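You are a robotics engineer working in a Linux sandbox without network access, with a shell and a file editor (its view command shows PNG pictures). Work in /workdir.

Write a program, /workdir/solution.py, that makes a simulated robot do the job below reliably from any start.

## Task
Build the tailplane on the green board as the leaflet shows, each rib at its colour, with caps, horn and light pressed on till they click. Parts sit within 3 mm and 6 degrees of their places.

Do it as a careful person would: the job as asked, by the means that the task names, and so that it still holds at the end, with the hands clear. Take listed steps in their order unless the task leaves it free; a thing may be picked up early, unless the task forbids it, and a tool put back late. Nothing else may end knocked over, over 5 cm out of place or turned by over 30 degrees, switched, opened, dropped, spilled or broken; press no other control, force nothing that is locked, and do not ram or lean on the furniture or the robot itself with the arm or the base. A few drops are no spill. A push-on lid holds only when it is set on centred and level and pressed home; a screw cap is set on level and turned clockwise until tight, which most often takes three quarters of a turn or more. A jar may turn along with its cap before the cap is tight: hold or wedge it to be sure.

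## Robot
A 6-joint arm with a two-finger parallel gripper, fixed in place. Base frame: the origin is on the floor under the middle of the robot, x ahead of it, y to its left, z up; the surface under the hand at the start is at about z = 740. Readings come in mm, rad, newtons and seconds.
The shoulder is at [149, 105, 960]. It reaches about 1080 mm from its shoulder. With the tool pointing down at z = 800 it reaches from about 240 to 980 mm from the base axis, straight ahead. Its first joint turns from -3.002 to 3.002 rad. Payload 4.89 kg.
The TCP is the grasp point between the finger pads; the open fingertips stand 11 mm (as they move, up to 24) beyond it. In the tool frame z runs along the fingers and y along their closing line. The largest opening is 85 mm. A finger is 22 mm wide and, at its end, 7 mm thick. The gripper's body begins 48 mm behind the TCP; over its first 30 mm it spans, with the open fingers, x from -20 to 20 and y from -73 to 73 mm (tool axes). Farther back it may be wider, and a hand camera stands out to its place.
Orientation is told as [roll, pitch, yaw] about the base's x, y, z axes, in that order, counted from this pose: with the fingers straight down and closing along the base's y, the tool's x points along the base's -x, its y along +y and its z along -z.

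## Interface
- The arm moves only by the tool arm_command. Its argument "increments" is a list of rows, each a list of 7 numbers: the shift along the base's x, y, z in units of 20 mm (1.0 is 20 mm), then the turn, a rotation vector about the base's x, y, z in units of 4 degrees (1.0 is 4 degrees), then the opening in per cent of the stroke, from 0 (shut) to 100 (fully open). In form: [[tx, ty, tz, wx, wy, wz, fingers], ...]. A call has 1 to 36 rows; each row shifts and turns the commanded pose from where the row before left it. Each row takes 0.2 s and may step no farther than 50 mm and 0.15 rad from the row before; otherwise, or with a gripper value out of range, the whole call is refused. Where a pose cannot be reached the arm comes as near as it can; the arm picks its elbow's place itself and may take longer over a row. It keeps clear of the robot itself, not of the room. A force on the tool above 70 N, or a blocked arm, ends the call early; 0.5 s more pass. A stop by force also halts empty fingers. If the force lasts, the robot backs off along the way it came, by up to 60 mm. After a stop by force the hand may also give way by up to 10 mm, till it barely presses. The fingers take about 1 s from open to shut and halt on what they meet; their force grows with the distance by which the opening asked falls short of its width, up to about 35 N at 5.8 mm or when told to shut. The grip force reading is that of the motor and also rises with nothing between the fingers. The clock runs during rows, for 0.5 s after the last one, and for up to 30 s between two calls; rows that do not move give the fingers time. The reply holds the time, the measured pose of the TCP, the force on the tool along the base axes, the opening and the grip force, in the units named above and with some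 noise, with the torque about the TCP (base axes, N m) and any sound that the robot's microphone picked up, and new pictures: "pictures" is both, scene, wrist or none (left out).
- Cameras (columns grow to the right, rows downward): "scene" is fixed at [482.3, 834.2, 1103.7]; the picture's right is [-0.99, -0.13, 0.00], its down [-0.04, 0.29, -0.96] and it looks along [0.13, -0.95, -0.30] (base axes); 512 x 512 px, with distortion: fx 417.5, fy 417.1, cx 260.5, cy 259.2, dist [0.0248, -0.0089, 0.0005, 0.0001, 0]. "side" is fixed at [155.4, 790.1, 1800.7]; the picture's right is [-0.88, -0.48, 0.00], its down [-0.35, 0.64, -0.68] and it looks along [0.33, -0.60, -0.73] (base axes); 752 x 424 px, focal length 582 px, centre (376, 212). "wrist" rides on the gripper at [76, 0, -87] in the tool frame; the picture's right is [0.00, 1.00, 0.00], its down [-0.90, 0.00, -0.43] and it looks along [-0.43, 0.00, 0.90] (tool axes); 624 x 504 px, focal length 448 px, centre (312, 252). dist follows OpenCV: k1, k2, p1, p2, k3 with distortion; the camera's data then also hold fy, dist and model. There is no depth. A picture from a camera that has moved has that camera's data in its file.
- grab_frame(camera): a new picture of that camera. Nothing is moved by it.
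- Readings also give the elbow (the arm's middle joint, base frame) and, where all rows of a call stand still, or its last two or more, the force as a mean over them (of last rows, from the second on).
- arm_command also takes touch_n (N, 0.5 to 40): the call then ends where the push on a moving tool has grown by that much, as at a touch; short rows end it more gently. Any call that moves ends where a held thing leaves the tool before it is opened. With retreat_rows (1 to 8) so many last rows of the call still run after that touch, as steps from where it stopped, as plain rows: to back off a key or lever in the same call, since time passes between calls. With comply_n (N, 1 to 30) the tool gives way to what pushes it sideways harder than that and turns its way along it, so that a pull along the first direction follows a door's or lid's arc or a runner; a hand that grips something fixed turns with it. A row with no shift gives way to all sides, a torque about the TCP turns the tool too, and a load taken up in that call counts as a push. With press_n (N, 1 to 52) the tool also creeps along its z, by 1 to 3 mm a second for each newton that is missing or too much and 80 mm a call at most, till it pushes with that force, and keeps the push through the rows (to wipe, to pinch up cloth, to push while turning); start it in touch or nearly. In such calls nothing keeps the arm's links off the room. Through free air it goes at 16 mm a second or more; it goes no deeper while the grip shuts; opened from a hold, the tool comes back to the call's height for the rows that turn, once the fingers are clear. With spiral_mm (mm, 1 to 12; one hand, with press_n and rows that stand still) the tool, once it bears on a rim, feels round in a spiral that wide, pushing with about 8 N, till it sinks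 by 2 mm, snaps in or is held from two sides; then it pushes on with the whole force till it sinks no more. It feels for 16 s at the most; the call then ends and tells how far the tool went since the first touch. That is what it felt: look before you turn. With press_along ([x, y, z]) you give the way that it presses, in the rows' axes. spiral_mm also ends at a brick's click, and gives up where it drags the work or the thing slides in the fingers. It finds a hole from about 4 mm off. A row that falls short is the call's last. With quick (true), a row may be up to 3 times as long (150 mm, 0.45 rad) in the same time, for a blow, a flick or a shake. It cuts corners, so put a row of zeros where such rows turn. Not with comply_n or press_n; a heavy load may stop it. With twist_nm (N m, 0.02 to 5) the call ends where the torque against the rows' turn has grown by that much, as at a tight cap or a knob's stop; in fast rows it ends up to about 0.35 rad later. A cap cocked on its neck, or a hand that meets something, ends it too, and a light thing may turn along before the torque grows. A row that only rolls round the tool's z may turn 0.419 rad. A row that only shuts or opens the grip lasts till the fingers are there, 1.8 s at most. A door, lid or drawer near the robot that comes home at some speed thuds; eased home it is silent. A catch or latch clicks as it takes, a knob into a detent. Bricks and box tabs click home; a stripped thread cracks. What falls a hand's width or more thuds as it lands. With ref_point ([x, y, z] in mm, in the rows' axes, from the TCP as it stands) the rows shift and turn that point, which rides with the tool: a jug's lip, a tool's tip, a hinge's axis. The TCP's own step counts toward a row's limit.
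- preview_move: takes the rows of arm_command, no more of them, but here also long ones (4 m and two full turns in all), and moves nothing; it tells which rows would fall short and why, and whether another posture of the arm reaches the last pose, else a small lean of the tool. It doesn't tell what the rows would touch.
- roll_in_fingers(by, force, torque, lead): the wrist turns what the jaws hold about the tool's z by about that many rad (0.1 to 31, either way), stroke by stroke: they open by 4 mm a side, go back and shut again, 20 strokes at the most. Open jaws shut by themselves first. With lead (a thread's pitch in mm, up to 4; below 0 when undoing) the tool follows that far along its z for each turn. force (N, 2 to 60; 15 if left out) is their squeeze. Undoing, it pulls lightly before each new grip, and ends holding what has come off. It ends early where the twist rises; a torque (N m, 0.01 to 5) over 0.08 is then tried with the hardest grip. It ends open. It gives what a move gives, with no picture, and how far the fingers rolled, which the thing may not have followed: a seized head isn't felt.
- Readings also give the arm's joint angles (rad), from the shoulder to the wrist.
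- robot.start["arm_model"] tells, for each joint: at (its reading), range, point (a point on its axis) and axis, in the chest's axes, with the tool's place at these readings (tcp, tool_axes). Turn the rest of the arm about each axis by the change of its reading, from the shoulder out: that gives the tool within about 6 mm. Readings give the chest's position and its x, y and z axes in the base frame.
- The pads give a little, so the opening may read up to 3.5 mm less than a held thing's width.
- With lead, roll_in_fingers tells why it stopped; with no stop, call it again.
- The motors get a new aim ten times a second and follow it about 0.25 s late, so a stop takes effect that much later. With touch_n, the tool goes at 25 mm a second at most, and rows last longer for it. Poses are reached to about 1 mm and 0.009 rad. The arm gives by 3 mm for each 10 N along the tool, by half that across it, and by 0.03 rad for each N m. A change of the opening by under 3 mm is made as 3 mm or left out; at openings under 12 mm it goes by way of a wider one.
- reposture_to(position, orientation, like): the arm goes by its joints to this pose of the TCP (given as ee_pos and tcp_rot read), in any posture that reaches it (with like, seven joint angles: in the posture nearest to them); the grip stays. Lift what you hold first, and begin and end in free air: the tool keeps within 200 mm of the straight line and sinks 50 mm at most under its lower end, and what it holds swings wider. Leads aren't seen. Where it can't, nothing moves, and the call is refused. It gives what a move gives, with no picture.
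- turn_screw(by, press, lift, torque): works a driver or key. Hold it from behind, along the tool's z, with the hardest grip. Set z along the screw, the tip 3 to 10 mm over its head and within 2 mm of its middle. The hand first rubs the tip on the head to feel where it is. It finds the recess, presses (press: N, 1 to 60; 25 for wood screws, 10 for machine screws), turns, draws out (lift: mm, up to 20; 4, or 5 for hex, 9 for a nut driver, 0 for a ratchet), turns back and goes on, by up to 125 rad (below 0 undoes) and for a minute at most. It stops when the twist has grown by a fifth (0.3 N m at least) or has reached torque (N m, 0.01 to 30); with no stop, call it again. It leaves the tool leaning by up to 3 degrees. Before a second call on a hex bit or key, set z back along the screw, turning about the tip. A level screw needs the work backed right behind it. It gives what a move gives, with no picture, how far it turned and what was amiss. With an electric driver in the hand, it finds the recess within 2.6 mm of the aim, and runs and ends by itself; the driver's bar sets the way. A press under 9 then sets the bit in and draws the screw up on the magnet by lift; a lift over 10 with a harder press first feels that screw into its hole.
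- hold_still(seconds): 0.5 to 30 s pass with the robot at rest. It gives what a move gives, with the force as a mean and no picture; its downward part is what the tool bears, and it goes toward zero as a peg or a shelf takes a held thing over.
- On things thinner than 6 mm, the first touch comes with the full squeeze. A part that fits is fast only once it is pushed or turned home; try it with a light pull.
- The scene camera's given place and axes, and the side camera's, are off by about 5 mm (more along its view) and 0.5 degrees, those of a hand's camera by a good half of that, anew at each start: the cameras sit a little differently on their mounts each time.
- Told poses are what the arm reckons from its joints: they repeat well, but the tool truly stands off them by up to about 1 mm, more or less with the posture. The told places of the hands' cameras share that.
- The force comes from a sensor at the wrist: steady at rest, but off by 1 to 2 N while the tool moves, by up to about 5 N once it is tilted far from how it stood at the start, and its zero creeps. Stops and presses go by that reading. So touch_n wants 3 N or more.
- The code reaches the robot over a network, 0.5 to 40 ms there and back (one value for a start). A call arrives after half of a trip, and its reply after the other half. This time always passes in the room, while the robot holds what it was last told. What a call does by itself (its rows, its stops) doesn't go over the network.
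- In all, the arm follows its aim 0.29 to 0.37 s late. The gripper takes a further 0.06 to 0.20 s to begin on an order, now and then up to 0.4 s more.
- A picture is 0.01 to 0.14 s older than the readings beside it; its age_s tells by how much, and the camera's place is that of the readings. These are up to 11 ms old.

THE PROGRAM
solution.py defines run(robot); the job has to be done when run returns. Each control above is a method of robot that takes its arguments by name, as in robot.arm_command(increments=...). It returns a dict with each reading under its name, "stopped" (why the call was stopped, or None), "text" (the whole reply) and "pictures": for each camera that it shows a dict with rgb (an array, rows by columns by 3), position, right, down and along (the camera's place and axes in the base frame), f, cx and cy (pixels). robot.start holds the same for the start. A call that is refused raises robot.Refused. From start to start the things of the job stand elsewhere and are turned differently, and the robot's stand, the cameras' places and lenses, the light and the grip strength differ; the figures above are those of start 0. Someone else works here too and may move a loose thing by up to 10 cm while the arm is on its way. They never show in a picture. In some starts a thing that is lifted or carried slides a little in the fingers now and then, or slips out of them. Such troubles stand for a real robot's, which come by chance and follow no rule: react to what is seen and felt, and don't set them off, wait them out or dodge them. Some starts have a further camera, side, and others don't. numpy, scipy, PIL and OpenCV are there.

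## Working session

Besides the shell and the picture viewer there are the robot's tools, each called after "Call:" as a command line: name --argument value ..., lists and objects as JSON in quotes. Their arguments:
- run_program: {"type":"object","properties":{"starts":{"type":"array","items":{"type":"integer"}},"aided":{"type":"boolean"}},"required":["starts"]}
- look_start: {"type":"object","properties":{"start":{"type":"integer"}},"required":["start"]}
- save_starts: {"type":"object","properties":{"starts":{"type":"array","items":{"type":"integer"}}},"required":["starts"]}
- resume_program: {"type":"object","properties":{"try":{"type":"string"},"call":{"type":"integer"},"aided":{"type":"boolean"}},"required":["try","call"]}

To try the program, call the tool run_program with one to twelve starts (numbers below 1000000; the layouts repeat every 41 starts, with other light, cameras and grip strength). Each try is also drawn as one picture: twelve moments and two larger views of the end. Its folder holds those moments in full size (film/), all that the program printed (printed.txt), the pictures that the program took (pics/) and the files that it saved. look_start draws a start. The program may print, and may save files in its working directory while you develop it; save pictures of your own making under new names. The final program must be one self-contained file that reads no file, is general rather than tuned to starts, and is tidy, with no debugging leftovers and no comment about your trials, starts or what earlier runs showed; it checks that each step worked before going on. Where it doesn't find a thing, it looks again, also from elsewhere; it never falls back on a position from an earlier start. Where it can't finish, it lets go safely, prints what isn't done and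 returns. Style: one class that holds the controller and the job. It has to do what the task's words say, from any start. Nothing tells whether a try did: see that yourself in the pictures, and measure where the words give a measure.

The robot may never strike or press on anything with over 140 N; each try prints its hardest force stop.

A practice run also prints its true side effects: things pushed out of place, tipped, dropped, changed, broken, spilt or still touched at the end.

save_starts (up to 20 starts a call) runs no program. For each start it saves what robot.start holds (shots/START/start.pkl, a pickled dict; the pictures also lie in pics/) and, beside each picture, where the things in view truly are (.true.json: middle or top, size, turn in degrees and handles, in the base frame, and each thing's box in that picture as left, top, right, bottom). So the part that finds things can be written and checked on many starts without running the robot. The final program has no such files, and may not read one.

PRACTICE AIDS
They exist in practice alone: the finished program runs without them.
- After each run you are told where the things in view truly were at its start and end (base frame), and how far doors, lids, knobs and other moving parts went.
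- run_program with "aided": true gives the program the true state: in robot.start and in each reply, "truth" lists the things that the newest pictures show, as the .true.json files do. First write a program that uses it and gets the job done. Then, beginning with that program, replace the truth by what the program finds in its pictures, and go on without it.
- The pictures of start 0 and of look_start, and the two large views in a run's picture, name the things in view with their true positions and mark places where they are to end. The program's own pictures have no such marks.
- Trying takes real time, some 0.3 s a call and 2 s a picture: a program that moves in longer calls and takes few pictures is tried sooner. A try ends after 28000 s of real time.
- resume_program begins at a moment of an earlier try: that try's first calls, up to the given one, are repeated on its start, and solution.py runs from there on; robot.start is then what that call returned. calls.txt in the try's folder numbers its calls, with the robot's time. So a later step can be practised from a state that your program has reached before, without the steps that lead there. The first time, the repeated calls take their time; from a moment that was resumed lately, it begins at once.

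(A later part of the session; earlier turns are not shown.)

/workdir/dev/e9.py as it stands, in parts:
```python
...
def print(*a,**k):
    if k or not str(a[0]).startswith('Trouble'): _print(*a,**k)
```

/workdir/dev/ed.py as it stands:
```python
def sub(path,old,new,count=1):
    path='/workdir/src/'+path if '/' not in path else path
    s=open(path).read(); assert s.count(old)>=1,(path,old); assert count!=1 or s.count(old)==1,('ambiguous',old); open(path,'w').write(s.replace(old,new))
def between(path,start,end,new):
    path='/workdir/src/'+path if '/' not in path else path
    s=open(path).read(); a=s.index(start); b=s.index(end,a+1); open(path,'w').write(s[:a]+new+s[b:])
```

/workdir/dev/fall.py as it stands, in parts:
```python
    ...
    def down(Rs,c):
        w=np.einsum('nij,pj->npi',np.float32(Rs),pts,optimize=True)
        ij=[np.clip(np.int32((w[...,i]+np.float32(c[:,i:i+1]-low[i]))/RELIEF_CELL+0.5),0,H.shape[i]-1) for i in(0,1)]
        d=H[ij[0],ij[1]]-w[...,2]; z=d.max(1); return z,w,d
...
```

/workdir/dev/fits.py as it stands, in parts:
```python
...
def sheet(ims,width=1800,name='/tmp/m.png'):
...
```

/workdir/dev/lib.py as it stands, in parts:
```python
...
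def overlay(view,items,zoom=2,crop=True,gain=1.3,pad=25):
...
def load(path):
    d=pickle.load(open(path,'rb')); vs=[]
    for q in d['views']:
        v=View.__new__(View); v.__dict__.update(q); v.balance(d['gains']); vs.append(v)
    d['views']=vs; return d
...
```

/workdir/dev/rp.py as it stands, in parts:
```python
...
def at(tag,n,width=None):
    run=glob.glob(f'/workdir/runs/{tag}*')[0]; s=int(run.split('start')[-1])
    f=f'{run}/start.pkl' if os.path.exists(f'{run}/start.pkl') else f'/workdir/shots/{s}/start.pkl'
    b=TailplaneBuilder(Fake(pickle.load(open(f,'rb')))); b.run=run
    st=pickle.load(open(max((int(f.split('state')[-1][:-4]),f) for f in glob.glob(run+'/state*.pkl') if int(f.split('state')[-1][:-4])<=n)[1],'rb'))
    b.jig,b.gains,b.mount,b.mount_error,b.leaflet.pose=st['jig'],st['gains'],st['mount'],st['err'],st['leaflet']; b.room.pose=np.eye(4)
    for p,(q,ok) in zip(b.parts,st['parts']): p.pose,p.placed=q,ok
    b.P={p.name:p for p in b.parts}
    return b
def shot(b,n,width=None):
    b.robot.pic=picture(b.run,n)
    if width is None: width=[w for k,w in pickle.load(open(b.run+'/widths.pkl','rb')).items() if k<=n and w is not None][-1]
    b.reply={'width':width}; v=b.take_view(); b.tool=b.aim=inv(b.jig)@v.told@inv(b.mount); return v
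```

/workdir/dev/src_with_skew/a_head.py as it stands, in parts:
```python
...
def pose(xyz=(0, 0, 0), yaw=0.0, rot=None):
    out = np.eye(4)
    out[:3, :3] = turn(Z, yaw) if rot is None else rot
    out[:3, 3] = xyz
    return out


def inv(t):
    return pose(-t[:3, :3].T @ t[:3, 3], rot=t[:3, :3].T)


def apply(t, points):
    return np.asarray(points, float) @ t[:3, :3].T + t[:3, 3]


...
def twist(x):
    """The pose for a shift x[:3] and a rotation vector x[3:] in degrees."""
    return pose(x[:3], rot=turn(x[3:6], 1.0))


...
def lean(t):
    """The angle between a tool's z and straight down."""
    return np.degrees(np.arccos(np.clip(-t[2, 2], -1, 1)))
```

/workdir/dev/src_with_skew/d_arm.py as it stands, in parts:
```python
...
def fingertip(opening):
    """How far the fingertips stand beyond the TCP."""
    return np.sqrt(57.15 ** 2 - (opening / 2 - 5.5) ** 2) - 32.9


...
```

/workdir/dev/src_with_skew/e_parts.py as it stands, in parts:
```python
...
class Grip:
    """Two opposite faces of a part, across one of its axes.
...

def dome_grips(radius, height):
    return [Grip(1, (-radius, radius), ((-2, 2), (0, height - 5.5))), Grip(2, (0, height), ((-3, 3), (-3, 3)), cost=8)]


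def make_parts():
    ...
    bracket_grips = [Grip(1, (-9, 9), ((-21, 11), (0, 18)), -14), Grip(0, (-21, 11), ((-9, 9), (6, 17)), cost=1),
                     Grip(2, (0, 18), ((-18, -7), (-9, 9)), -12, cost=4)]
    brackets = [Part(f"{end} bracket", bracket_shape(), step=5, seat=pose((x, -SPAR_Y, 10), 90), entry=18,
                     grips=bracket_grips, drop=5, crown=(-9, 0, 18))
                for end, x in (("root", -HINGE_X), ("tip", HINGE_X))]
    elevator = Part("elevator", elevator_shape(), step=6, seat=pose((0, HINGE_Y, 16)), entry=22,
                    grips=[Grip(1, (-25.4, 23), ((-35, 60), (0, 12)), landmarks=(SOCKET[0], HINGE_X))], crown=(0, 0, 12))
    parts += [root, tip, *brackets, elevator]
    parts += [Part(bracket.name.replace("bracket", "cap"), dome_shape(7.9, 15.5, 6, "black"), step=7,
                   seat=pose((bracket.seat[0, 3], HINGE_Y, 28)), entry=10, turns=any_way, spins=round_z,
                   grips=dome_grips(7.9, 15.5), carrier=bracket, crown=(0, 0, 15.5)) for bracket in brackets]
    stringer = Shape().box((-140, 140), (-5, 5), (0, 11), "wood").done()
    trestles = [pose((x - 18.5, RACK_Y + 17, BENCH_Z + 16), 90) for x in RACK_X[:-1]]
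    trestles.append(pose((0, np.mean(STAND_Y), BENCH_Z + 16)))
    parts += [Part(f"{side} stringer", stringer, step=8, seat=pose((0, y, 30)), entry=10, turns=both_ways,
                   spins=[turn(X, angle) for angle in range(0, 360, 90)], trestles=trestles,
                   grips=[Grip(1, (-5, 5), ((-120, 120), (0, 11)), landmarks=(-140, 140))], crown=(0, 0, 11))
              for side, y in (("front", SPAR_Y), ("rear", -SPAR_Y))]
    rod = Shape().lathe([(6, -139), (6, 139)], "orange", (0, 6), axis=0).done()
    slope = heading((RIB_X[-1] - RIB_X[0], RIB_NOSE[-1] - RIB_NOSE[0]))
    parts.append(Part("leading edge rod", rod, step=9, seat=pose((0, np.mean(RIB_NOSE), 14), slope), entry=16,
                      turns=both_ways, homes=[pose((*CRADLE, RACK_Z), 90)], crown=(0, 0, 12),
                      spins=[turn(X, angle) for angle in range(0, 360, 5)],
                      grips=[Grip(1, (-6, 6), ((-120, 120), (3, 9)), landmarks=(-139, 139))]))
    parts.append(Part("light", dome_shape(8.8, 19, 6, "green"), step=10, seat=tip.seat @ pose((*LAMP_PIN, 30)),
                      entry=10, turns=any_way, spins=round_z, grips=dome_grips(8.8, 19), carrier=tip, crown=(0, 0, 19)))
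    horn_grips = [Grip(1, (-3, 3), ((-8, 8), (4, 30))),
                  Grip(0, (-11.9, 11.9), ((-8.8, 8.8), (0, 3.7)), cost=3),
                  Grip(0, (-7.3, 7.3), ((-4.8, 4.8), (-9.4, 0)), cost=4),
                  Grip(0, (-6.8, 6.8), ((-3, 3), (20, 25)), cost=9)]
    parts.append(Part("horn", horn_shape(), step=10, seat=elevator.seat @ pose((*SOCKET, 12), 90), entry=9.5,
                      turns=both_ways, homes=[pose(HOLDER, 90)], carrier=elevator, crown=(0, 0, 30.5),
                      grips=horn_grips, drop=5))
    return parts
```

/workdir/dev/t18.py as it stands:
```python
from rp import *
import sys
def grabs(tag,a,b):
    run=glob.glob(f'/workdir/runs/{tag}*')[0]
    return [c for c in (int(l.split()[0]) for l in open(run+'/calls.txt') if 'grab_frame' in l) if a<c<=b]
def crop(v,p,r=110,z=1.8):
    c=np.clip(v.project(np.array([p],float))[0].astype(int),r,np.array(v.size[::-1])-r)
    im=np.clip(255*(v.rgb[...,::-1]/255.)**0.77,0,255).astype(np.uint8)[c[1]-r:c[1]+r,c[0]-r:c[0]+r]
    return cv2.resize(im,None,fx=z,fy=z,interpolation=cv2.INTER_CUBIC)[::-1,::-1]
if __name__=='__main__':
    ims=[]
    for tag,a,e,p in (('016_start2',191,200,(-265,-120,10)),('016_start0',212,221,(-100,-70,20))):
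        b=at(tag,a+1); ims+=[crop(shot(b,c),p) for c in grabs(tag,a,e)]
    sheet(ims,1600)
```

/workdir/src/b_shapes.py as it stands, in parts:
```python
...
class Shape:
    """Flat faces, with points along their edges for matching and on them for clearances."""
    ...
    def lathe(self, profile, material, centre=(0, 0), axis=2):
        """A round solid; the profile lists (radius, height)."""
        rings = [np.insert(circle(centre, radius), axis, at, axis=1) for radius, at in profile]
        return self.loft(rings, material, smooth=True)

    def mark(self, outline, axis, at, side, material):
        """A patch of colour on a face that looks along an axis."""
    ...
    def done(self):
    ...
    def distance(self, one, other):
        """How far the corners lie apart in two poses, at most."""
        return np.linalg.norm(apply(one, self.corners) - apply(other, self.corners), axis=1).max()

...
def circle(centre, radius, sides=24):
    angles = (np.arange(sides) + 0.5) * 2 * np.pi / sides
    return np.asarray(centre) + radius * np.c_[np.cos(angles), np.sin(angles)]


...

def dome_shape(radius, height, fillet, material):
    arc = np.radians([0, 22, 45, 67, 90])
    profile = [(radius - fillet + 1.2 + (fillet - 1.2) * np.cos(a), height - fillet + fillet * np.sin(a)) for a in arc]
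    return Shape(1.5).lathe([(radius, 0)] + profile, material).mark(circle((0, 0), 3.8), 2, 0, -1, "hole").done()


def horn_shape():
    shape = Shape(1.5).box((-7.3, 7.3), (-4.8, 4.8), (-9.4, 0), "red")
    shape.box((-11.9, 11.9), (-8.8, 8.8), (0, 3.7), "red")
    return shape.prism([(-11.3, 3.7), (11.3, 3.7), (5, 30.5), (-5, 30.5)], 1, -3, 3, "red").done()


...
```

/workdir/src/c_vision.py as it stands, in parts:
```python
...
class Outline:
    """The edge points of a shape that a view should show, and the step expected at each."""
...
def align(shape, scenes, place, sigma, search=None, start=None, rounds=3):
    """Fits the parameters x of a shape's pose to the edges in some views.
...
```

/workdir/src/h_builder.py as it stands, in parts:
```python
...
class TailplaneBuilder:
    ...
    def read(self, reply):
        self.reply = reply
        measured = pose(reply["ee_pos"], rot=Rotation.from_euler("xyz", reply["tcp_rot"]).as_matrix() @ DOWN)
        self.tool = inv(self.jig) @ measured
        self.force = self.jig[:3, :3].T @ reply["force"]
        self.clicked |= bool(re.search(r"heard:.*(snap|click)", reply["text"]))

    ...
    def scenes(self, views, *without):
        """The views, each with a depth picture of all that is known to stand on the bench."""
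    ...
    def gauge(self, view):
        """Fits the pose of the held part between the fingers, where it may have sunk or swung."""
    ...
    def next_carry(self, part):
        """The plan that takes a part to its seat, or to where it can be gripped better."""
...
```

```bash
cd /workdir/dev; cat fitdome.py; cat lib.py; cat t19.py; cat e9.py p.py; grep -n -A12 "== root cap" ../runs/026_start16/log.txt | cut -c1-220 | head -60
```

```text
from t18 import *
def cases(pattern):
    out=[]
    for f in sorted(glob.glob('/workdir/runs/02[1-6]*/log.txt')):
        name=None
        for l in open(f):
            if l.startswith('== '): name=l[3:l.index(' (')]; tip=None
            m=re.match(r' +plan cost \S+ w \S+ open \S+ tip \[ *(\S+) +(\S+) +(\S+) *\] lean 0 [012] ',l)
            if m: tip=float(m[3]) if abs(float(m[1]))+abs(float(m[2]))<0.1 else None
            m=re.match(r' +#(\d+) gauge',l)
            if m and name and re.search(pattern,name) and tip: out.append((f.split('/')[-2],int(m[1]),name,tip)); tip=None
    return out
def load_cases(pattern,w):
    L=[]
    for tag,c,name,tip in cases(pattern):
        try: b=at(tag,c); v=shot(b,c)
        except Exception as e: continue
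        b.held=b.P[name]; L.append((b.scenes([v]),inv(v.camera)@b.tool,inv(pose((0,0,tip+fingertip(w)),rot=DOWN))))
    return L
def dome(radius,height,crown,material,flat=0.0):
    arc=np.radians([0,15,30,45,60,75,88]); prof=[(flat+(radius-flat)*np.cos(a),height-crown+crown*np.sin(a)) for a in arc]
    return Shape(1.5).lathe([(radius,0)]+prof,material).done()
if __name__=='__main__':
  for pattern,w,mat,R,H in (('cap',15.8,'black',(7.9,),(13.5,14,14.5,15,15.5)),('light',17.6,'green',(8.8,),(18,18.5,19,19.5,20,21))):
    L=load_cases(pattern,w); print(pattern,len(L))
    for r in R:
      for crown,flat in ((4,4),(5,3),(5,0),(6,0),(7,0),(8,0)):
        row=[]
        for h in H:
            s=dome(r,h,crown,mat,flat); M=[align(s,sc,lambda x,_:cam@twist(x)@loc,(1.5,0.4,0.2,0.3,0.3,0.3),{0:2.0},rounds=4) for sc,cam,loc in L]
            row.append('h%.1f %.2f x%.1f'%(h,np.mean([m.support for m in M]),np.median([m.x[0] for m in M])))
        print(' r',r,'crown',crown,flat,*row,sep=' | ',flush=True)
import glob,pickle,time
exec(''.join(open(f).read() for f in sorted(glob.glob('/workdir/src/*.py'))))
def overlay(view,items,zoom=2,crop=True,gain=1.3,pad=25):
    im=np.clip(255*(view.rgb[...,::-1]/255.)**(1/gain),0,255).astype(np.uint8)
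    im=cv2.resize(im,None,fx=zoom,fy=zoom,interpolation=cv2.INTER_CUBIC); allp=[]
    for o in items:
        for p,d in zip(o.pixels,o.distinct):
            q=(p+0.5)*zoom-0.5; allp.append(q)
            cv2.circle(im,tuple(np.round(q*16).astype(int).tolist()),12,(255,0,255) if d else (255,128,0),-1,cv2.LINE_AA,4)
    if crop and allp:
        a=np.maximum(np.min(allp,0)-pad,0).astype(int); b=(np.max(allp,0)+pad).astype(int); im=im[a[1]:b[1],a[0]:b[0]]
    return im[::-1,::-1].copy()
def sheet(ims,width=1800,name='/tmp/m.png'):
    rows=[[]]
    for i in ims:
        if rows[-1] and sum(j.shape[1]+3 for j in rows[-1])+i.shape[1]>width: rows.append([])
        rows[-1].append(i)
    R=[]
    for r in rows:
        h=max(i.shape[0] for i in r); R.append(np.hstack([np.pad(i,((0,h-i.shape[0]+3),(0,3),(0,0))) for i in r]))
    w=max(r.shape[1] for r in R)
    cv2.imwrite(name,np.vstack([np.pad(r,((0,0),(0,w-r.shape[1]),(0,0))) for r in R]))
np.set_printoptions(precision=2,suppress=True,linewidth=150)
def load(path):
    d=pickle.load(open(path,'rb')); vs=[]
    for q in d['views']:
        v=View.__new__(View); v.__dict__.update(q); v.balance(d['gains']); vs.append(v)
    d['views']=vs; return d
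def small(v,f=0.6):
    im=v.rgb[...,::-1].copy(); im[v.hand]//=2
    return cv2.resize(im,None,fx=f,fy=f,interpolation=cv2.INTER_AREA)[::-1,::-1]
from rp import *
import sys,re
def desc(b,p,pl):
    if pl.goal is None: return '[%.0f PINCH w%.0f/%.0f tip%s lean %.0f side %.0f]'%(pl.cost,pl.grip.width,pl.opening,apply(pl.hold,Z*fingertip(pl.grip.width)).round().astype(int).tolist(),lean(p.pose@pl.hold),np.degrees(np.arcsin((p.pose@pl.hold)[2,1])))
    tip=apply(pl.hold,Z*fingertip(pl.grip.width))
    return '[%.0f ax%d w%.0f/%.0f tip%s lean %.0f>%.0f%s -> %s]'%(pl.cost,pl.grip.axis,pl.grip.width,pl.opening,tip.round().astype(int).tolist(),lean(p.pose@pl.hold),lean(pl.goal@pl.hold),' skew' if not np.allclose(pl.hold,pl.hold) else '','SEAT' if pl.seating else 'up%s at%s'%(pl.goal[2,:3].round().astype(int).tolist(),apply(pl.goal,p.shape.middle)[:2].round().astype(int).tolist()))
def chain(b,p):
    out=[]; t0=time.time(); keep=p.pose
    for k in range(6):
        try: pl=b.next_carry(p)
        except Trouble as e: out.append('NO WAY'); break
        out.append(desc(b,p,pl))
        if pl.seating or pl.wall or pl.goal is None: break
        p.pose=pl.goal
    p.pose=keep
    return '\n        '.join(out)+' %.0fs'%(time.time()-t0)
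if __name__=='__main__':
    b=at('016_start4',60)
    b=at('016_start4',38); start=[p.pose for p in b.parts]
    for p in b.parts:
        if re.search(sys.argv[1],p.name):
            for r in p.rests[1:]:
                q=pose(yaw=30)@r; p.pose=shifted(q,(np.array([230,-195,0]) if p.step>2 else np.array([0,90,12]))-apply(q,p.shape.middle)*(1,1,0))
                if p.step==2: p.pose=shifted(r,np.array([0,90,12])-apply(r,p.shape.middle)*(1,1,0))
                elif p.step<7: p.pose=shifted(q,np.array([0,-190,0])-apply(q,p.shape.middle)*(1,1,0))
                print(p.name,'up',r[2,:3].round(1),'\n       ',chain(b,p),flush=True)
        p.pose=p.seat; p.placed=True

# drops parts on purpose and lets the program recover
import random as _random
def _drop(b,plan,share):
    part=b.held; hover=b.raised(plan.goal@inv(b.in_hand)); path=b.route(hover)
    poses=[b.aim]
    for g in path:
        s=poses[-1]; c=difference(s,g); n=int(max(np.linalg.norm(c[:3])/40,np.linalg.norm(c[3:])/7.5))+1
        poses+=[moved(s,c*(i+1)/n) for i in range(n)]
    k=max(2,int(share*(len(poses)-1))); poses=(poses+[poses[-1]]*3)[max(0,k+3-36):k+4]
    if np.linalg.norm((poses[0]-b.aim)[:3,3])>1: b.follow([poses[0]])
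    ch=[difference(b.jig@p,b.jig@q) for p,q in zip(poses,poses[1:])]
    rows=[[*c[:3]/20,*c[3:]/4,0.0 if i<len(ch)-4 else min(100,(b.reply['width']+14)/0.85)] for i,c in enumerate(ch)]
    b.opening=rows[-1][-1]*0.85; b.read(b.robot.arm_command(increments=np.array(rows).tolist())); b.aim=poses[-1]
    b.held=None; part.lose(poses[-3]@b.in_hand); LOG('   FORCED DROP',part.name,'%.2f'%share,part.last_at)
_put=TailplaneBuilder.put; _dropped=set(); _rng=[None]
def _put2(b,plan):
    p=b.held
    if p.name in _todo and p.name not in _dropped:
        _dropped.add(p.name); _drop(b,plan,_rng[0].uniform(0.15,0.95)); raise Trouble('x')
    _put(b,plan)
TailplaneBuilder.put=_put2; _todo=set()
def _build(b):
    _rng[0]=rng=_random.Random(int(b.robot.start['ee_pos'][0]*10)+SEED)
    _todo.update(p.name for p in b.parts if re.search(DROP,p.name) and rng.random()<SHARE)
    b.prepare()
    for step in sorted({p.step for p in b.parts}):
        due=[p for p in b.parts if p.step<=step]
        if step>LAST: break
        if all(p.placed for p in due): continue
        for _ in range(2):
            for p in due:
                if not p.placed and not hasattr(p,'failed'):
                    b.mount_part(p)
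                    if not p.placed: p.failed=True; LOG('GAVE UP',p.name); print('GAVE UP',p.name)
            b.check(due,step,3.0)
            if all(p.placed or hasattr(p,'failed') for p in due): break
        if sum(hasattr(p,'failed') for p in due)>1: break
TailplaneBuilder.build=_build
_print=print
def print(*a,**k):
    if k or not str(a[0]).startswith('Trouble'): _print(*a,**k)
DROP,SHARE,SEED,LAST='block|bracket|elev|cap|string|rod|light|horn',0.8,3,10
154:== root cap (after #269, t=548)
155-   plan cost 3.7 w 16 open 30 tip [0.  0.  5.5] lean 0 0  goal [-102.  -85.   28.    0.    0.   30.] 0.5s
156-   #271 confirm sup 0.94 col 1.00 [ 0.1 -0.2 -0.   0.  -0.  -0. ]
157-   #276 took w 15.7
158-   #278 gauge sup 0.72 col 1.00 [ 0.5 -0.1  0.1  0.   0.  -0. ] +- [0.3 0.2 0.4 0.5 0.3 0.7] w 15.7 0.2s
159-   offset root bracket sup 0.90 col 0.91 [ 0.1 -0.   0.  -0.   0.   0. ]
160-      #281 {'touch_n': 9} tcp [-101.4  -84.2   59.9] F [-0.5 -1.4  6.9] T [ 2. -1.  2.] w 15.7  
161-   lower drop 0 short 1.0 off [ 0.2  0.1  1.   0.2 -0.3 -0.2]
162-      #282 {'press_n': 22} tcp [-101.2  -83.8   59.8] F [-1.4 -4.9 21. ] T [-11.   3.   2.] w 15.7  
163-   #283 push [22] clicked False
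164-      #288 {'touch_n': 5} tcp [-101.7  -85.3   66.9] F [-0.1 -0.2  1.2] T [8. 1. 1.] w 0.0 stopped in row 8: touch 
165-      #289 {'press_n': 25} tcp [-101.3  -84.9   65.3] F [-0.6 -5.2 26.2] T [-9.  0.  2.] w 0.0  heard: snap
166-   #290 push (25, 38, 51) clicked True
```

```bash
cd /workdir/dev; cat > /tmp/e.py <<'EOF'
from ed import *
between('b_shapes.py','def dome_shape','def horn_shape','''def dome_shape(radius, height, crown, flat, material):
    """A hollow cylinder whose upper end is rounded over a height of crown, to a top of radius flat."""
    arc = np.radians([0, 22, 45, 67, 90])
    profile = [(radius, 0)] + [(flat + (radius - flat) * np.cos(a), height - crown + crown * np.sin(a)) for a in arc]
    return Shape(1.5).lathe(profile, material).mark(circle((0, 0), 3.8), 2, 0, -1, "hole").done()


''')
sub('e_parts.py','''def dome_grips(radius, height):
    return [Grip(1, (-radius, radius), ((-2, 2), (0, height - 5.5))), Grip(2, (0, height), ((-3, 3), (-3, 3)), cost=8)]
''','''def dome_grips(radius, height, wall):
    return [Grip(1, (-radius, radius), ((-2, 2), (0, wall))), Grip(2, (0, height), ((-3, 3), (-3, 3)), cost=8)]
''')
sub('e_parts.py','dome_shape(7.9, 15.5, 6, "black")','dome_shape(7.8, 14.3, 4.4, 2.3, "black")')
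sub('e_parts.py','grips=dome_grips(7.9, 15.5), carrier=bracket, crown=(0, 0, 15.5))','grips=dome_grips(7.9, 14.3, 10), carrier=bracket, crown=(0, 0, 14.3))')
sub('e_parts.py','dome_shape(8.8, 19, 6, "green")','dome_shape(8.8, 19, 6, 0.9, "green")')
sub('e_parts.py','dome_grips(8.8, 19)','dome_grips(8.8, 19, 13.5)')
EOF
PYTHONPATH=.:$PYTHONPATH python /tmp/e.py
grep -h -A40 "== light" ../runs/02[56]*/log.txt | grep -E "==|gauge|lower|#.*(touch|press)|push|tamp" | cut -c1-190 | head -90
```

```text
== light (after #373, t=818)
   #382 gauge sup 0.80 col 1.00 [-0.2  0.1  0.  -0.  -0.   0. ] +- [0.3 0.2 0.4 0.5 0.3 0.7] w 17.7 0.1s
      #385 {'touch_n': 9} tcp [176.6   7.8  71.2] F [-0.8 -0.  -1. ] T [-1.  1.  3.] w 17.7 stopped in row 6: touch 
   lower drop 0 short 3.6 off [ 0.4  0.9  3.6  0.5 -0.1 -0.3]
   #397 gauge sup 0.80 col 1.00 [ 0.3 -0.  -0.   0.   0.  -0. ] +- [0.3 0.2 0.4 0.5 0.3 0.7] w 17.7 0.2s
      #400 {'touch_n': 9} tcp [176.8   7.5  70.8] F [ 0.5  0.4 -0.5] T [-10.   8.   1.] w 17.7 stopped in row 6: touch 
   lower drop 0 short 3.8 off [ 0.8 -0.2  3.8  0.3 -0.2  0.1]
      #407 {'press_n': 22} tcp [177.1   7.5  64.6] F [ 1.2  1.2 12.2] T [-9.  6.  1.] w 17.7  heard: snap
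   #408 push [22] clicked True
== horn (after #410, t=882)
   #419 gauge sup 0.75 col 1.00 [-4.2  0.3  4.9 -0.1 -1.8 -0.7] +- [0.9 0.4 1.2 0.9 0.6 0.6] w 14.9 0.1s
      #422 {'touch_n': 9} tcp [ 237.9 -229.1   22.5] F [0.5 0.  0.1] T [-0.  6.  2.] w 14.9  
   lower drop 0 short -1.4 off [-0.1 -0.  -1.3  0.3 -0.3 -0.2]
== horn (after #424, t=915)
== light (after #394, t=789)
   #403 gauge sup 0.67 col 1.00 [ 0.2  0.  -0.  -0.   0.   0. ] +- [0.3 0.2 0.4 0.5 0.3 0.7] w 17.9 0.2s
      #408 {'touch_n': 9} tcp [179.2   7.2  68.4] F [-0.7  0.6  0.7] T [-9. -2.  1.] w 17.9 stopped in row 6: touch 
   lower drop 0 short -0.3 off [ 0.  -0.5 -0.3  0.2  0.1  0. ]
   #414 push [22] clicked True
== horn (after #416, t=826)
   #425 gauge sup 0.71 col 1.00 [-0.3  0.1  1.6  0.1 -1.2 -0.3] +- [0.5 0.1 0.7 0.6 0.5 0.4] w 24.1 0.1s
      #428 {'touch_n': 9} tcp [ 195.5 -214.6   29.6] F [-1.3 -0.4  4.4] T [-6.  0.  1.] w 0.0 stopped in row 4: touch 
   !! #428 lower: the horn slipped out of the fingers 
== horn (after #446, t=901)
   #455 gauge sup 0.80 col 1.00 [-1.7  0.1  1.  -0.1  1.3  0.1] +- [0.4 0.1 0.6 0.6 1.4 0.5] w 24.1 0.1s
      #458 {'touch_n': 9} tcp [ 179.  -213.6   15. ] F [-0.7 -0.1  0.6] T [10.  2.  2.] w 24.1  
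   lower drop 4 short -0.0 off [ 0.3  0.4  3.9 -0.1  0.2 -0.2]
== horn (after #460, t=932)
== light (after #366, t=824)
   #375 gauge sup 0.72 col 1.00 [-0.1 -0.1 -0.1  0.   0.  -0. ] +- [0.3 0.2 0.4 0.5 0.3 0.7] w 18.0 0.2s
      #378 {'touch_n': 9} tcp [178.6   7.7  68.9] F [-1.8  0.5 -0.2] T [ -4. -17.   2.] w 18.0 stopped in row 6: touch 
      #380 {'touch_n': 9} tcp [178.8   7.8  68.9] F [-0.5  0.8  1.5] T [ -5. -13.   1.] w 18.0 stopped in row 3: touch 
   lower drop 0 short 4.9 off [-0.1  0.2  4.9  0.3 -0.1 -0.1]
   #387 gauge sup 0.85 col 1.00 [ 0.1  0.  -0.  -0.   0.2  0. ] +- [0.6 0.2 0.7 0.7 2.4 0.7] w 18.0 0.2s
      #392 {'touch_n': 9} tcp [178.6   8.2  68.9] F [-0.8  0.   0.9] T [  5. -16.   2.] w 18.0 stopped in row 6: touch 
   lower drop 0 short 4.7 off [ 0.6  0.4  4.7  0.5 -0.3  0. ]
      #400 {'press_n': 22} tcp [178.5   8.   67.5] F [-2.  -1.4 20.7] T [ -3. -12.   1.] w 18.0  
   #401 push [22] clicked False
      #406 {'touch_n': 5} tcp [177.8   8.   82. ] F [-1.1  0.   1. ] T [  3. -16.   1.] w 0.0 stopped in row 8: touch 
      #407 {'press_n': 25} tcp [177.8   8.6  80.5] F [-2.4 -3.5 23.9] T [-11.  -7.   0.] w 0.0  
      #408 {'press_n': 38} tcp [178.3   8.8  76.4] F [-5.1 -7.8 37.7] T [-14.  -4.  -1.] w 0.0  heard: snap
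   #409 push (25, 38, 51) clicked True
   #410 tamp (25, 38, 51) clicked True
== horn (after #410, t=906)
   #421 gauge sup 0.42 col 1.00 [-0.4 -0.1 -0.1  0.   0.  -0.1] +- [0.3 0.3 0.4 0.5 0.3 0.7] w 6.0 0.1s
      #424 {'touch_n': 9} tcp [-49.8 -87.4  63.9] F [-1.2 -0.7  3.6] T [  2. -17.   0.] w 6.0  
   lower drop 0 short 0.6 off [ 0.8  0.   0.6  0.1 -0.3 -0.1]
== light (after #494, t=1089)
   #503 gauge sup 0.76 col 1.00 [ 1.2 -0.4 -1.7  0.  -0.2 -0. ] +- [2.2 0.2 2.5 1.  7.4 1. ] w 18.0 0.2s
      #506 {'touch_n': 9} tcp [180.2   7.6  68.6] F [-0.3  0.1  0.2] T [ 6. -0.  3.] w 18.0 stopped in row 6: touch 
   lower drop 0 short 4.8 off [-0.2  0.6  4.8  0.6 -0.  -0.1]
   #514 gauge sup 0.85 col 1.00 [ 0.2 -0.2  0.1  0.  -0.  -0. ] +- [0.3 0.2 0.4 0.5 0.3 0.7] w 18.0 0.2s
      #518 {'touch_n': 9} tcp [179.9   7.8  68.1] F [0.1 0.8 0.5] T [-9. -1.  4.] w 18.0 stopped in row 6: touch 
   lower drop 0 short 5.0 off [ 0.1  0.5  5.   0.6  0.1 -0. ]
      #524 {'press_n': 22} tcp [180.    7.7  67.1] F [-0.8 -0.8 20.9] T [-2.  4.  3.] w 18.0  
   #525 push [22] clicked False
      #530 {'touch_n': 5} tcp [177.7   7.3  82.4] F [-0.3  0.4  1.6] T [-2. -2.  3.] w 0.0 stopped in row 7: touch 
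      #531 {'press_n': 25} tcp [178.    7.8  77.2] F [-0.9 -5.3 23. ] T [-20.   7.   3.] w 0.0  heard: snap
   #532 push (25, 38, 51) clicked True
   #533 tamp (25, 38, 51) clicked True
== horn (after #533, t=1156)
   #542 gauge sup 0.61 col 1.00 [-0.3 -0.1 -0.1  0.1 -0.  -0.1] +- [0.3 0.2 0.4 0.5 0.3 0.6] w 6.1 0.2s
      #545 {'touch_n': 9} tcp [-51.  -87.6  64.3] F [ 0.2 -0.   5.3] T [-10.   0.   4.] w 6.1  
   lower drop 0 short 0.9 off [-0.1  0.1  0.9  0.2  0.2 -0. ]
      #546 {'press_n': 22} tcp [-51.2 -86.9  63.9] F [ 0.2 -1.8 19.9] T [-7. -7.  3.] w 6.1  
   #547 push [22] clicked False
      #552 {'touch_n': 5} tcp [-50.6 -86.8  84. ] F [-0.4  0.3  1.5] T [-3. -7.  3.] w 0.0 stopped in row 7: touch 
      #553 {'press_n': 25} tcp [-50.9 -86.3  82.5] F [ 1.7 -3.2 24.7] T [-15.   1.   4.] w 0.0  heard: snap
== light (after #405, t=846)
   #414 gauge sup 0.44 col 1.00 [ 0.3 -0.1  0.   0.   0.  -0. ] +- [0.4 0.3 0.4 0.5 0.3 0.7] w 17.7 0.2s
      #418 {'touch_n': 9} tcp [179.2   8.5  67.7] F [-0.9  0.9  1.5] T [-17. -11.   1.] w 17.7 stopped in row 6: touch 
   lower drop 0 short 3.4 off [-0.3  0.8  3.4  0.3 -0.5 -0.4]
      #428 {'press_n': 22} tcp [178.9   8.5  62.3] F [ 1.4 -1.5 21.7] T [-18.  -3.   1.] w 17.7  heard: snap
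   #429 push [22] clicked True
== horn (after #431, t=894)
   #440 gauge sup 0.50 col 1.00 [ 0.1 -0.1  0.1  0.1  0.  -0. ] +- [0.3 0.2 0.4 0.5 0.3 0.4] w 24.1 0.2s
      #444 {'touch_n': 9} tcp [ 237.7 -218.    16.5] F [-1.1 -0.3  5. ] T [-6. -3.  1.] w 24.1  
   lower drop 0 short -0.0 off [-0.2 -0.2 -0.   0.1 -0.2  0.2]
== horn (after #446, t=930)
   #455 gauge sup 0.75 col 1.00 [-1.7  0.1  1.9 -0.1  1.2  0.2] +- [0.5 0.1 0.8 0.6 1.6 0.5] w 24.1 0.2s
      #458 {'touch_n': 9} tcp [ 225.9 -237.2   14.9] F [-0.7  1.9 -0.9] T [-2. -5. -6.] w 24.1  
   lower drop 3 short -0.0 off [ 0.1  0.3  3.   0.1 -0.2 -0.4]
== horn (after #460, t=958)
   #471 gauge sup 0.59 col 1.00 [ 0.   0.   0.1 -0.  -0.   0. ] +- [0.3 0.2 0.4 0.5 0.3 0.6] w 6.1 0.2s
```

```bash
cd /workdir/dev; cat > greg.py <<'EOF'
"""greg.py: collects the recorded gauges (tag, call, part, in_hand before) of the 026 runs"""
from t18 import *
out=[]
for f in sorted(glob.glob('/workdir/runs/026*/log.txt')):
    tag=f.split('/')[-2]; name=None
    for l in open(f):
        m=re.match(r'== (.*) \(after #(\d+)',l)
        if m: name,n0=m[1],int(m[2]); first=True
        m=re.match(r' +plan cost (\S+) w (\S+) open \S+ tip \[(.*?)\] lean (\d+)',l)
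        if m: tip=np.array(m[3].split(),float); ln=float(m[4])
        m=re.match(r' +#(\d+) gauge sup (\S+)',l)
        if m and first:
            first=False
            b=at(tag+'/' if 0 else tag,n0); p=b.P[name]; v=shot(b,int(m[1]))
            try: pl=b.next_carry(p)
            except Exception as e: continue
            if pl.goal is None or np.abs(apply(pl.hold,Z*fingertip(pl.grip.width))-tip).max()>1.5 or abs(lean(p.pose@pl.hold)-ln)>2: print('differs',tag,name); continue
            out.append((tag,int(m[1]),name,inv(pl.hold),float(m[2])))
pickle.dump(out,open('gauges.pkl','wb')); print(len(out))
EOF
sed -i "s#run=glob.glob(f'/workdir/runs/{tag}\*')\[0\]; s=int#run=sorted(glob.glob(f'/workdir/runs/{tag}*'),key=len)[0]; s=int#" rp.py; time python greg.py
```

```text
111
real	3m4.949s
user	4m4.580s
sys	0m0.515s
```

```bash
cd /workdir/dev; ls -la gauges.pkl; grep -n "dome_shape\|dome_grips" ../src/*.py | cut -c1-170
```

```text
-rw-r--r-- 1 agent agent 21334 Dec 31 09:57 gauges.pkl
../src/b_shapes.py:177:def dome_shape(radius, height, crown, flat, material):
../src/e_parts.py:153:def dome_grips(radius, height, wall):
../src/e_parts.py:191:    parts += [Part(bracket.name.replace("bracket", "cap"), dome_shape(7.8, 14.3, 4.4, 2.3, "black"), step=7,
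../src/e_parts.py:193:                   grips=dome_grips(7.9, 14.3, 10), carrier=bracket, crown=(0, 0, 14.3)) for bracket in brackets]
../src/e_parts.py:207:    parts.append(Part("light", dome_shape(8.8, 19, 6, 0.9, "green"), step=10, seat=tip.seat @ pose((*LAMP_PIN, 30)),
../src/e_parts.py:208:                      entry=10, turns=any_way, spins=round_z, grips=dome_grips(8.8, 19, 13.5), carrier=tip, crown=(0, 0, 19)))
```

```bash
cd /workdir/dev; cp ../src/h_builder.py /tmp/h_old.py; cat > /tmp/e.py <<'EOF'
from ed import *
between('h_builder.py','        trials = [(0.04, 0,','        self.in_hand = pads @ twist(best','''        trials = [(0.04, 0, (0.8, 0.5, 0.5, 0.5, 0.3, 0.8), {0: 1.5, 1: 1, 5: 1.5})]
        trials += [(0.0, sunk, (0.8 + 3 * abs(down[0]), 0.4, 3, 0.7, 3, 0.7), {0: 1.5, 2: 2.5, 4: 4}) for sunk in (1.5, 5)]
        trials += [(-0.04, 1.5, (2, 0.7, 3, 1, 3, 1), {0: 3, 1: 1, 2: 4, 4: 4, 5: 1.5}),
                   (-0.2, 4, (6, 0.5, 6, 1, 10, 1), {0: 12, 2: 10, 4: 20})]
        best = None
        for favour, sunk, sigma, ranges in trials:
            match = align(shape, scenes, lambda x, _: camera @ twist(x) @ local, sigma, ranges,
                          np.r_[sunk * down, 0, 0, 0], rounds=4)
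            doubt = max(0, -1.5 - match.x[:3] @ down) + 2 * max(0, match.spread[0] - 1)
            if best is None or match.support + favour - 0.1 * doubt > best[0]:
                best = match.support + favour - 0.1 * doubt, match
''')
EOF
PYTHONPATH=.:$PYTHONPATH python /tmp/e.py
cat > greg2.py <<'EOF'
from t18 import *
old={}; src=open('/tmp/h_old.py').read(); ns=dict(globals()); exec(src,ns); G=ns['TailplaneBuilder'].gauge
S=[]
for tag,c,name,ih,sup in pickle.load(open('gauges.pkl','rb')):
    b=at(tag,c); v=shot(b,c); b.held=b.P[name]; b.in_hand=ih; m0=G(b,v); a=b.in_hand; b.in_hand=ih; t=time.time(); m=b.gauge(v); t=time.time()-t
    d=b.held.shape.distance(a,b.in_hand); S.append((m0.support,m.support,t))
    if d>0.9 or 'cap' in name or name=='light' or m.support<0.45: print(tag,c,name,'rec %.2f old %.2f'%(sup,m0.support),m0.x.round(1),'new %.2f'%m.support,m.x.round(1),m.spread[:3].round(1),'d %.1f'%d,flush=True)
print(np.mean(S,0))
EOF
time python greg2.py
```

```text
026_start10 38 main spar rec 0.44 old 0.44 [ 0.5 -0.2 -0.1 -0.1 -0.1  0. ] new 0.44 [ 0.5 -0.2 -0.1 -0.1 -0.1  0. ] [0.1 0.1 0.3] d 0.0
026_start10 119 yellow rib rec 0.74 old 0.51 [-0.7  0.2 -1.6 -0.1 -0.2 -0.1] new 0.73 [ 0.2 -0.  -3.4  0.1  0.4 -0.1] [0.1 0.1 0.1] d 2.8
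026_start10 325 root bracket rec 0.57 old 0.57 [ 0.9  0.   0.1 -0.1  0.   0. ] new 0.65 [ 1.4  0.  -0.9 -0.8  0.6 -0.3] [0.4 0.2 0.6] d 1.5
026_start10 398 root cap rec 0.55 old 0.37 [ 0.3 -0.1  0.1  0.   0.   0. ] new 0.39 [ 0.3 -0.1  0.1  0.   0.   0. ] [0.4 0.3 0.4] d 0.0
026_start10 416 tip cap rec 0.49 old 0.41 [ 0.7  0.   0.2 -0.   0.   0. ] new 0.42 [ 0.7 -0.   0.2 -0.   0.   0. ] [0.4 0.3 0.4] d 0.0
026_start10 503 light rec 0.76 old 0.60 [ 0.8 -0.1  0.2 -0.   0.  -0. ] new 0.60 [ 0.8 -0.2  0.2  0.   0.  -0. ] [0.4 0.2 0.4] d 0.0
026_start16 278 root cap rec 0.72 old 0.72 [ 1.6  0.1  0.4 -0.   0.  -0. ] new 0.70 [ 0.5  0.1  2.  -0.   1.3  0. ] [0.7 0.2 1. ] d 2.1
026_start16 300 tip cap rec 0.81 old 0.55 [ 0.2  0.1  1.4 -0.   0.5  0. ] new 0.55 [ 0.2  0.1  1.4 -0.   0.5  0. ] [0.7 0.3 0.9] d 0.0
026_start17 265 elevator rec 0.80 old 0.81 [-0.1  0.2  0.7 -0.1  0.2 -0.1] new 0.91 [ 0.1  0.3  0.3  0.1  0.4 -0. ] [0.1 0.1 0.1] d 1.0
026_start17 285 root cap rec 0.70 old 0.69 [ 0.2  0.2  0.  -0.   0.  -0. ] new 0.69 [ 0.2  0.2  0.  -0.   0.   0. ] [0.3 0.2 0.4] d 0.0
026_start22 38 main spar rec 0.39 old 0.38 [ 0.6  0.  -0.  -0.4 -0.2  0. ] new 0.38 [ 0.6  0.  -0.  -0.4 -0.2  0. ] [0.1 0.1 0.2] d 0.0
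026_start22 306 root cap rec 0.71 old 0.69 [-0.9  0.2  3.2 -0.1 -3.8 -0. ] new 0.66 [-0.9  0.3  2.8 -0.1 -1.2 -0. ] [1.  0.3 1.3] d 0.9
026_start22 328 tip cap rec 0.53 old 0.58 [ 0.1 -0.   0.9  0.  -0.   0. ] new 0.65 [-0.7  0.6  0.7 -0.1 -0.4  0. ] [1.  0.3 1.3] d 1.1
026_start22 357 front stringer rec 0.70 old 0.62 [ 1.   0.4  1.7  0.  -2.1  0.1] new 0.67 [ 5.9  0.5  1.5  0.  -1.2  0.1] [0.4 0.1 1.6] d 6.0
026_start22 414 light rec 0.44 old 0.59 [1.1 0.  0.3 0.  0.  0. ] new 0.77 [ 1.6  0.1 -0.2 -0.1  0.9  0. ] [0.9 0.2 1.1] d 0.9
026_start22 440 horn rec 0.50 old 0.50 [-0.   0.   0.1  0.   0.  -0.1] new 0.69 [-1.5  0.2  2.9 -0.1 -1.4 -0.3] [0.7 0.2 0.9] d 3.4
026_start27 341 root cap rec 0.38 old 0.43 [-0.   0.1  0.6 -0.  -0.1 -0. ] new 0.58 [-0.1  0.3  0.8 -0.  -0.3 -0. ] [0.9 0.3 1.1] d 0.3
026_start27 358 tip cap rec 0.68 old 0.51 [ 0.   0.   1.4  0.  -0.2  0. ] new 0.62 [-0.8  0.6  1.  -0.1 -0.6 -0. ] [1.  0.2 1.5] d 1.1
026_start27 410 tip cap rec 0.55 old 0.70 [-4.1  0.2  3.9 -0.2 -6.7 -0. ] new 0.41 [-0.1  0.1 -1.  -0.  -0.1  0. ] [0.7 0.2 0.9] d 7.8
026_start8 233 tip bracket rec 0.27 old 0.28 [ 0.1 -0.1  0.1  0.1 -0.   0.2] new 0.30 [ 0.1  0.3  0.1  0.  -0.  -0.8] [0.2 0.1 0.4] d 1.4
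026_start8 250 tip bracket rec 0.18 old 0.17 [ 1.5  0.1  0.3 -0.1  0.   0.2] new 0.18 [ 1.5  0.2  0.3 -0.1  0.   0.3] [0.3 0.2 0.4] d 0.0
026_start8 344 elevator rec 0.53 old 0.47 [ 0.9  0.5 -0.  -0.1  0.2  0. ] new 0.67 [ 0.9  0.7  0.3  0.1 -0.1  0.3] [0.1 0.1 0.1] d 1.3
[0.65 0.67 0.32]
real	2m29.215s
user	2m34.005s
sys	0m3.532s
```

```bash
cd /workdir/dev; cat > /tmp/a.py <<'EOF'
from t18 import *
ims=[]
for tag,c,name,ih,sup in pickle.load(open('gauges.pkl','rb')):
    if 'cap' not in name: continue
    b=at(tag,c); v=shot(b,c); b.held=b.P[name]; b.in_hand=ih; m=b.gauge(v)
    o=Outline(v,b.held.shape,inv(v.camera)@b.tool@ih,b.scenes([v])[0][1])
    im=overlay(v,[o],zoom=4,gain=1.8,pad=45); cv2.putText(im,'%s %d'%(tag[9:],c),(2,14),0,0.5,(0,255,255),1); ims.append(im)
sheet(ims,1500)
EOF
PYTHONPATH=.:$PYTHONPATH python /tmp/a.py; grep -A32 "== tip cap" ../runs/026_start27/log.txt | cut -c1-170 | head -70
```

```text
== tip cap (after #349, t=767)
   plan cost 1.7 w 16 open 30 tip [0. 0. 4.] lean 0 0  goal [102. -85.  28.   0.   0.   0.] 0.5s
   #351 confirm sup 0.69 col 1.00 [-0.  -0.2 -0.   0.  -0.   0. ]
   #356 took w 16.0
   #358 gauge sup 0.68 col 1.00 [-2.   0.4  3.1 -0.2 -2.9 -0. ] +- [2.3 0.2 2.4 0.9 7.4 1. ] w 16.0 0.2s
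   offset tip bracket sup 0.43 col 0.79 [ 0.1 -0.   0.   0.   0.   0.1]
      #361 {'touch_n': 9} tcp [102.1 -85.9  66.5] F [-1.4  0.1  1.2] T [  2. -20.   2.] w 16.0 stopped in row 5: touch 
      #362 {} tcp [102.2 -85.9  66.4] F [-1.5 -1.1  5. ] T [  4. -18.   3.] w 16.0  
      #363 {} tcp [102.3 -85.7  66.4] F [-1.9 -2.   9.4] T [  0. -17.   3.] w 16.0  
      #364 {} tcp [102.4 -85.5  66.4] F [-2.2 -2.8 13.8] T [ -3. -14.   3.] w 16.0  
      #365 {} tcp [102.5 -85.6  66.2] F [-2.7 -0.8 16.9] T [  2. -22.   2.] w 16.0  
   lower drop 0 short 6.7 off [ 0.5  0.2  6.7  0.4 -0.3  0.1]
   #367 gauge sup 0.67 col 1.00 [-0.2  0.  -0.  -0.  -0.  -0. ] +- [0.3 0.2 0.5 0.5 0.3 0.7] w 16.0 0.2s
   offset tip bracket sup 0.78 col 1.00 [-0.1  0.1  0.   0.   0.   0.1]
      #370 {'touch_n': 9} tcp [101.8 -85.8  66.4] F [-1.5 -0.3  1.4] T [  4. -20.   3.] w 16.0 stopped in row 5: touch 
      #371 {} tcp [101.9 -85.8  66.4] F [-1.4 -0.7  5.2] T [  0. -18.   3.] w 16.0  
      #372 {} tcp [102.  -85.6  66.3] F [-1.8 -1.8  9.4] T [  1. -16.   2.] w 16.0  
      #373 {} tcp [102.1 -85.4  66.3] F [-2.2 -3.  13.8] T [ -2. -15.   2.] w 16.0  
      #374 {} tcp [102.1 -85.7  66. ] F [-2.2 -1.5 17. ] T [ -3. -10.   3.] w 16.0  
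      #375 {} tcp [102.2 -85.8  66. ] F [-2.3 -1.2 17.5] T [  2. -13.   4.] w 16.0  
      #376 {} tcp [102.2 -85.8  66. ] F [-2.1 -1.3 17.5] T [  3. -16.   3.] w 16.0  
      #377 {} tcp [102.3 -85.8  66. ] F [-2.1 -1.  17.4] T [ -2. -15.   3.] w 16.0  
   lower drop 0 short 6.5 off [ 0.3 -0.   6.5  0.2  0.1 -0.4]
   #379 gauge sup 0.53 col 1.00 [-0.   0.1  0.  -0.  -0.  -0. ] +- [0.3 0.2 0.5 0.5 0.3 0.7] w 16.0 0.2s
   offset tip bracket sup 0.56 col 1.00 [ 0.8 -0.2  0.  -0.   0.   0. ]
      #382 {'touch_n': 9} tcp [102.3 -85.7  66.2] F [-1.3 -0.1  0.8] T [  1. -19.   3.] w 16.0 stopped in row 6: touch 
      #383 {} tcp [102.3 -85.7  66.1] F [-1.6 -1.1  4.8] T [  1. -18.   3.] w 16.0  
      #384 {} tcp [102.4 -85.5  66.1] F [-1.8 -2.   9.3] T [  0. -14.   3.] w 16.0  
      #385 {} tcp [102.5 -85.3  66.1] F [-2.4 -3.2 13.6] T [  0. -17.   3.] w 16.0  
      #386 {} tcp [102.5 -85.4  66. ] F [-2.  -1.3 16.9] T [  5. -13.   3.] w 16.0  
      #387 {} tcp [102.6 -85.4  66. ] F [-2.  -1.6 16.7] T [ 10. -15.   2.] w 16.0  
      #388 {} tcp [102.6 -85.4  66. ] F [-1.9 -1.2 16.9] T [  3. -16.   3.] w 16.0  
   lower drop 0 short 6.5 off [-0.   0.8  6.5  0.4 -0.3  0.1]
--
== tip cap (after #401, t=832)
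   plan cost 1.7 w 16 open 30 tip [0. 0. 4.] lean 0 0  goal [102. -85.  28.   0.   0.   0.] 0.3s
   #403 confirm sup 0.46 col 0.88 [ 0.8 -0.6  0.  -0.  -0.   0. ]
   #408 took w 15.5
   #410 gauge sup 0.55 col 1.00 [-3.3  0.3  1.  -0.2 -3.1 -0. ] +- [2.3 0.3 2.1 1.  8.2 1. ] w 15.5 0.2s
   offset tip bracket sup 0.44 col 0.81 [ 0.1  0.   0.  -0.   0.  -0. ]
      #414 {'touch_n': 9} tcp [100.7 -87.3  60.8] F [-1.1 -0.4  1.7] T [  4. -13.   1.] w 15.5 stopped in row 6: touch 
      #415 {} tcp [100.8 -87.3  60.7] F [-1.3 -1.4  5.3] T [  5. -14.   1.] w 15.5  
      #416 {} tcp [100.9 -87.2  60.7] F [-1.9 -2.4  9.8] T [  4. -15.  -1.] w 15.5  
      #417 {} tcp [100.9 -87.4  60.6] F [-1.4  0.7 13.6] T [  4. -15.   1.] w 15.5  
      #418 {} tcp [101.1 -87.2  60.6] F [-2.6 -3.8 18.2] T [ -4. -15.   0.] w 15.5  
      #419 {} tcp [101.2 -87.3  60.6] F [-2.4 -0.8 17.5] T [  9. -22.   2.] w 15.5  
      #420 {} tcp [101.1 -87.5  60.6] F [-0.7  1.2 17.3] T [  6. -24.   1.] w 15.5  
   lower drop 0 short 2.9 off [ 0.4 -0.   2.9  0.2 -0.5  0. ]
      #421 {'press_n': 22} tcp [101.1 -87.6  59.6] F [-2.5 -1.2 21.1] T [  3. -18.   0.] w 15.5  
   #422 push [22] clicked False
      #427 {'touch_n': 5} tcp [102.1 -84.6  67.4] F [-1.   0.3  2.2] T [ -2. -14.   1.] w 0.0 stopped in row 8: touch 
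      #428 {'press_n': 25} tcp [102.2 -84.1  66.5] F [-2.5 -3.8 24.3] T [-32.   9.   2.] w 0.0  
      #429 {'press_n': 38} tcp [102.4 -83.7  66.3] F [-3.8 -3.8 38.5] T [-45.  13.   1.] w 0.0  
      #430 {'press_n': 51} tcp [102.8 -83.3  66.1] F [-4.8 -6.8 51.5] T [-61.  23.   1.] w 0.0  
   #431 push (25, 38, 51) clicked False
   #432 tamp (25, 38, 51) clicked False
   !! #432 put: the tip cap has not clicked 
== tip cap (after #433, t=874)
   plan cost 1.7 w 16 open 30 tip [0. 0. 4.] lean 0 0  goal [102. -85.  28.   0.   0.   0.] 0.3s
   !! #435 confirm: the tip cap is not where it was 
      support 0.24 colour 1.00
   !! #435 take: the tip cap is not where it was 
   find_again tip cap [102.  -85.   35.7]
   #444 locate tip cap           0.31 9s
   #462 locate tip cap           0.30 17s
   !! #462 find_again: the tip cap is nowhere to be seen 
   find_again tip cap [102.  -85.   35.7]
   #471 locate tip cap           0.26 8s
   #489 locate tip cap           0.25 18s
   !! #489 find_again: the tip cap is nowhere to be seen 
```

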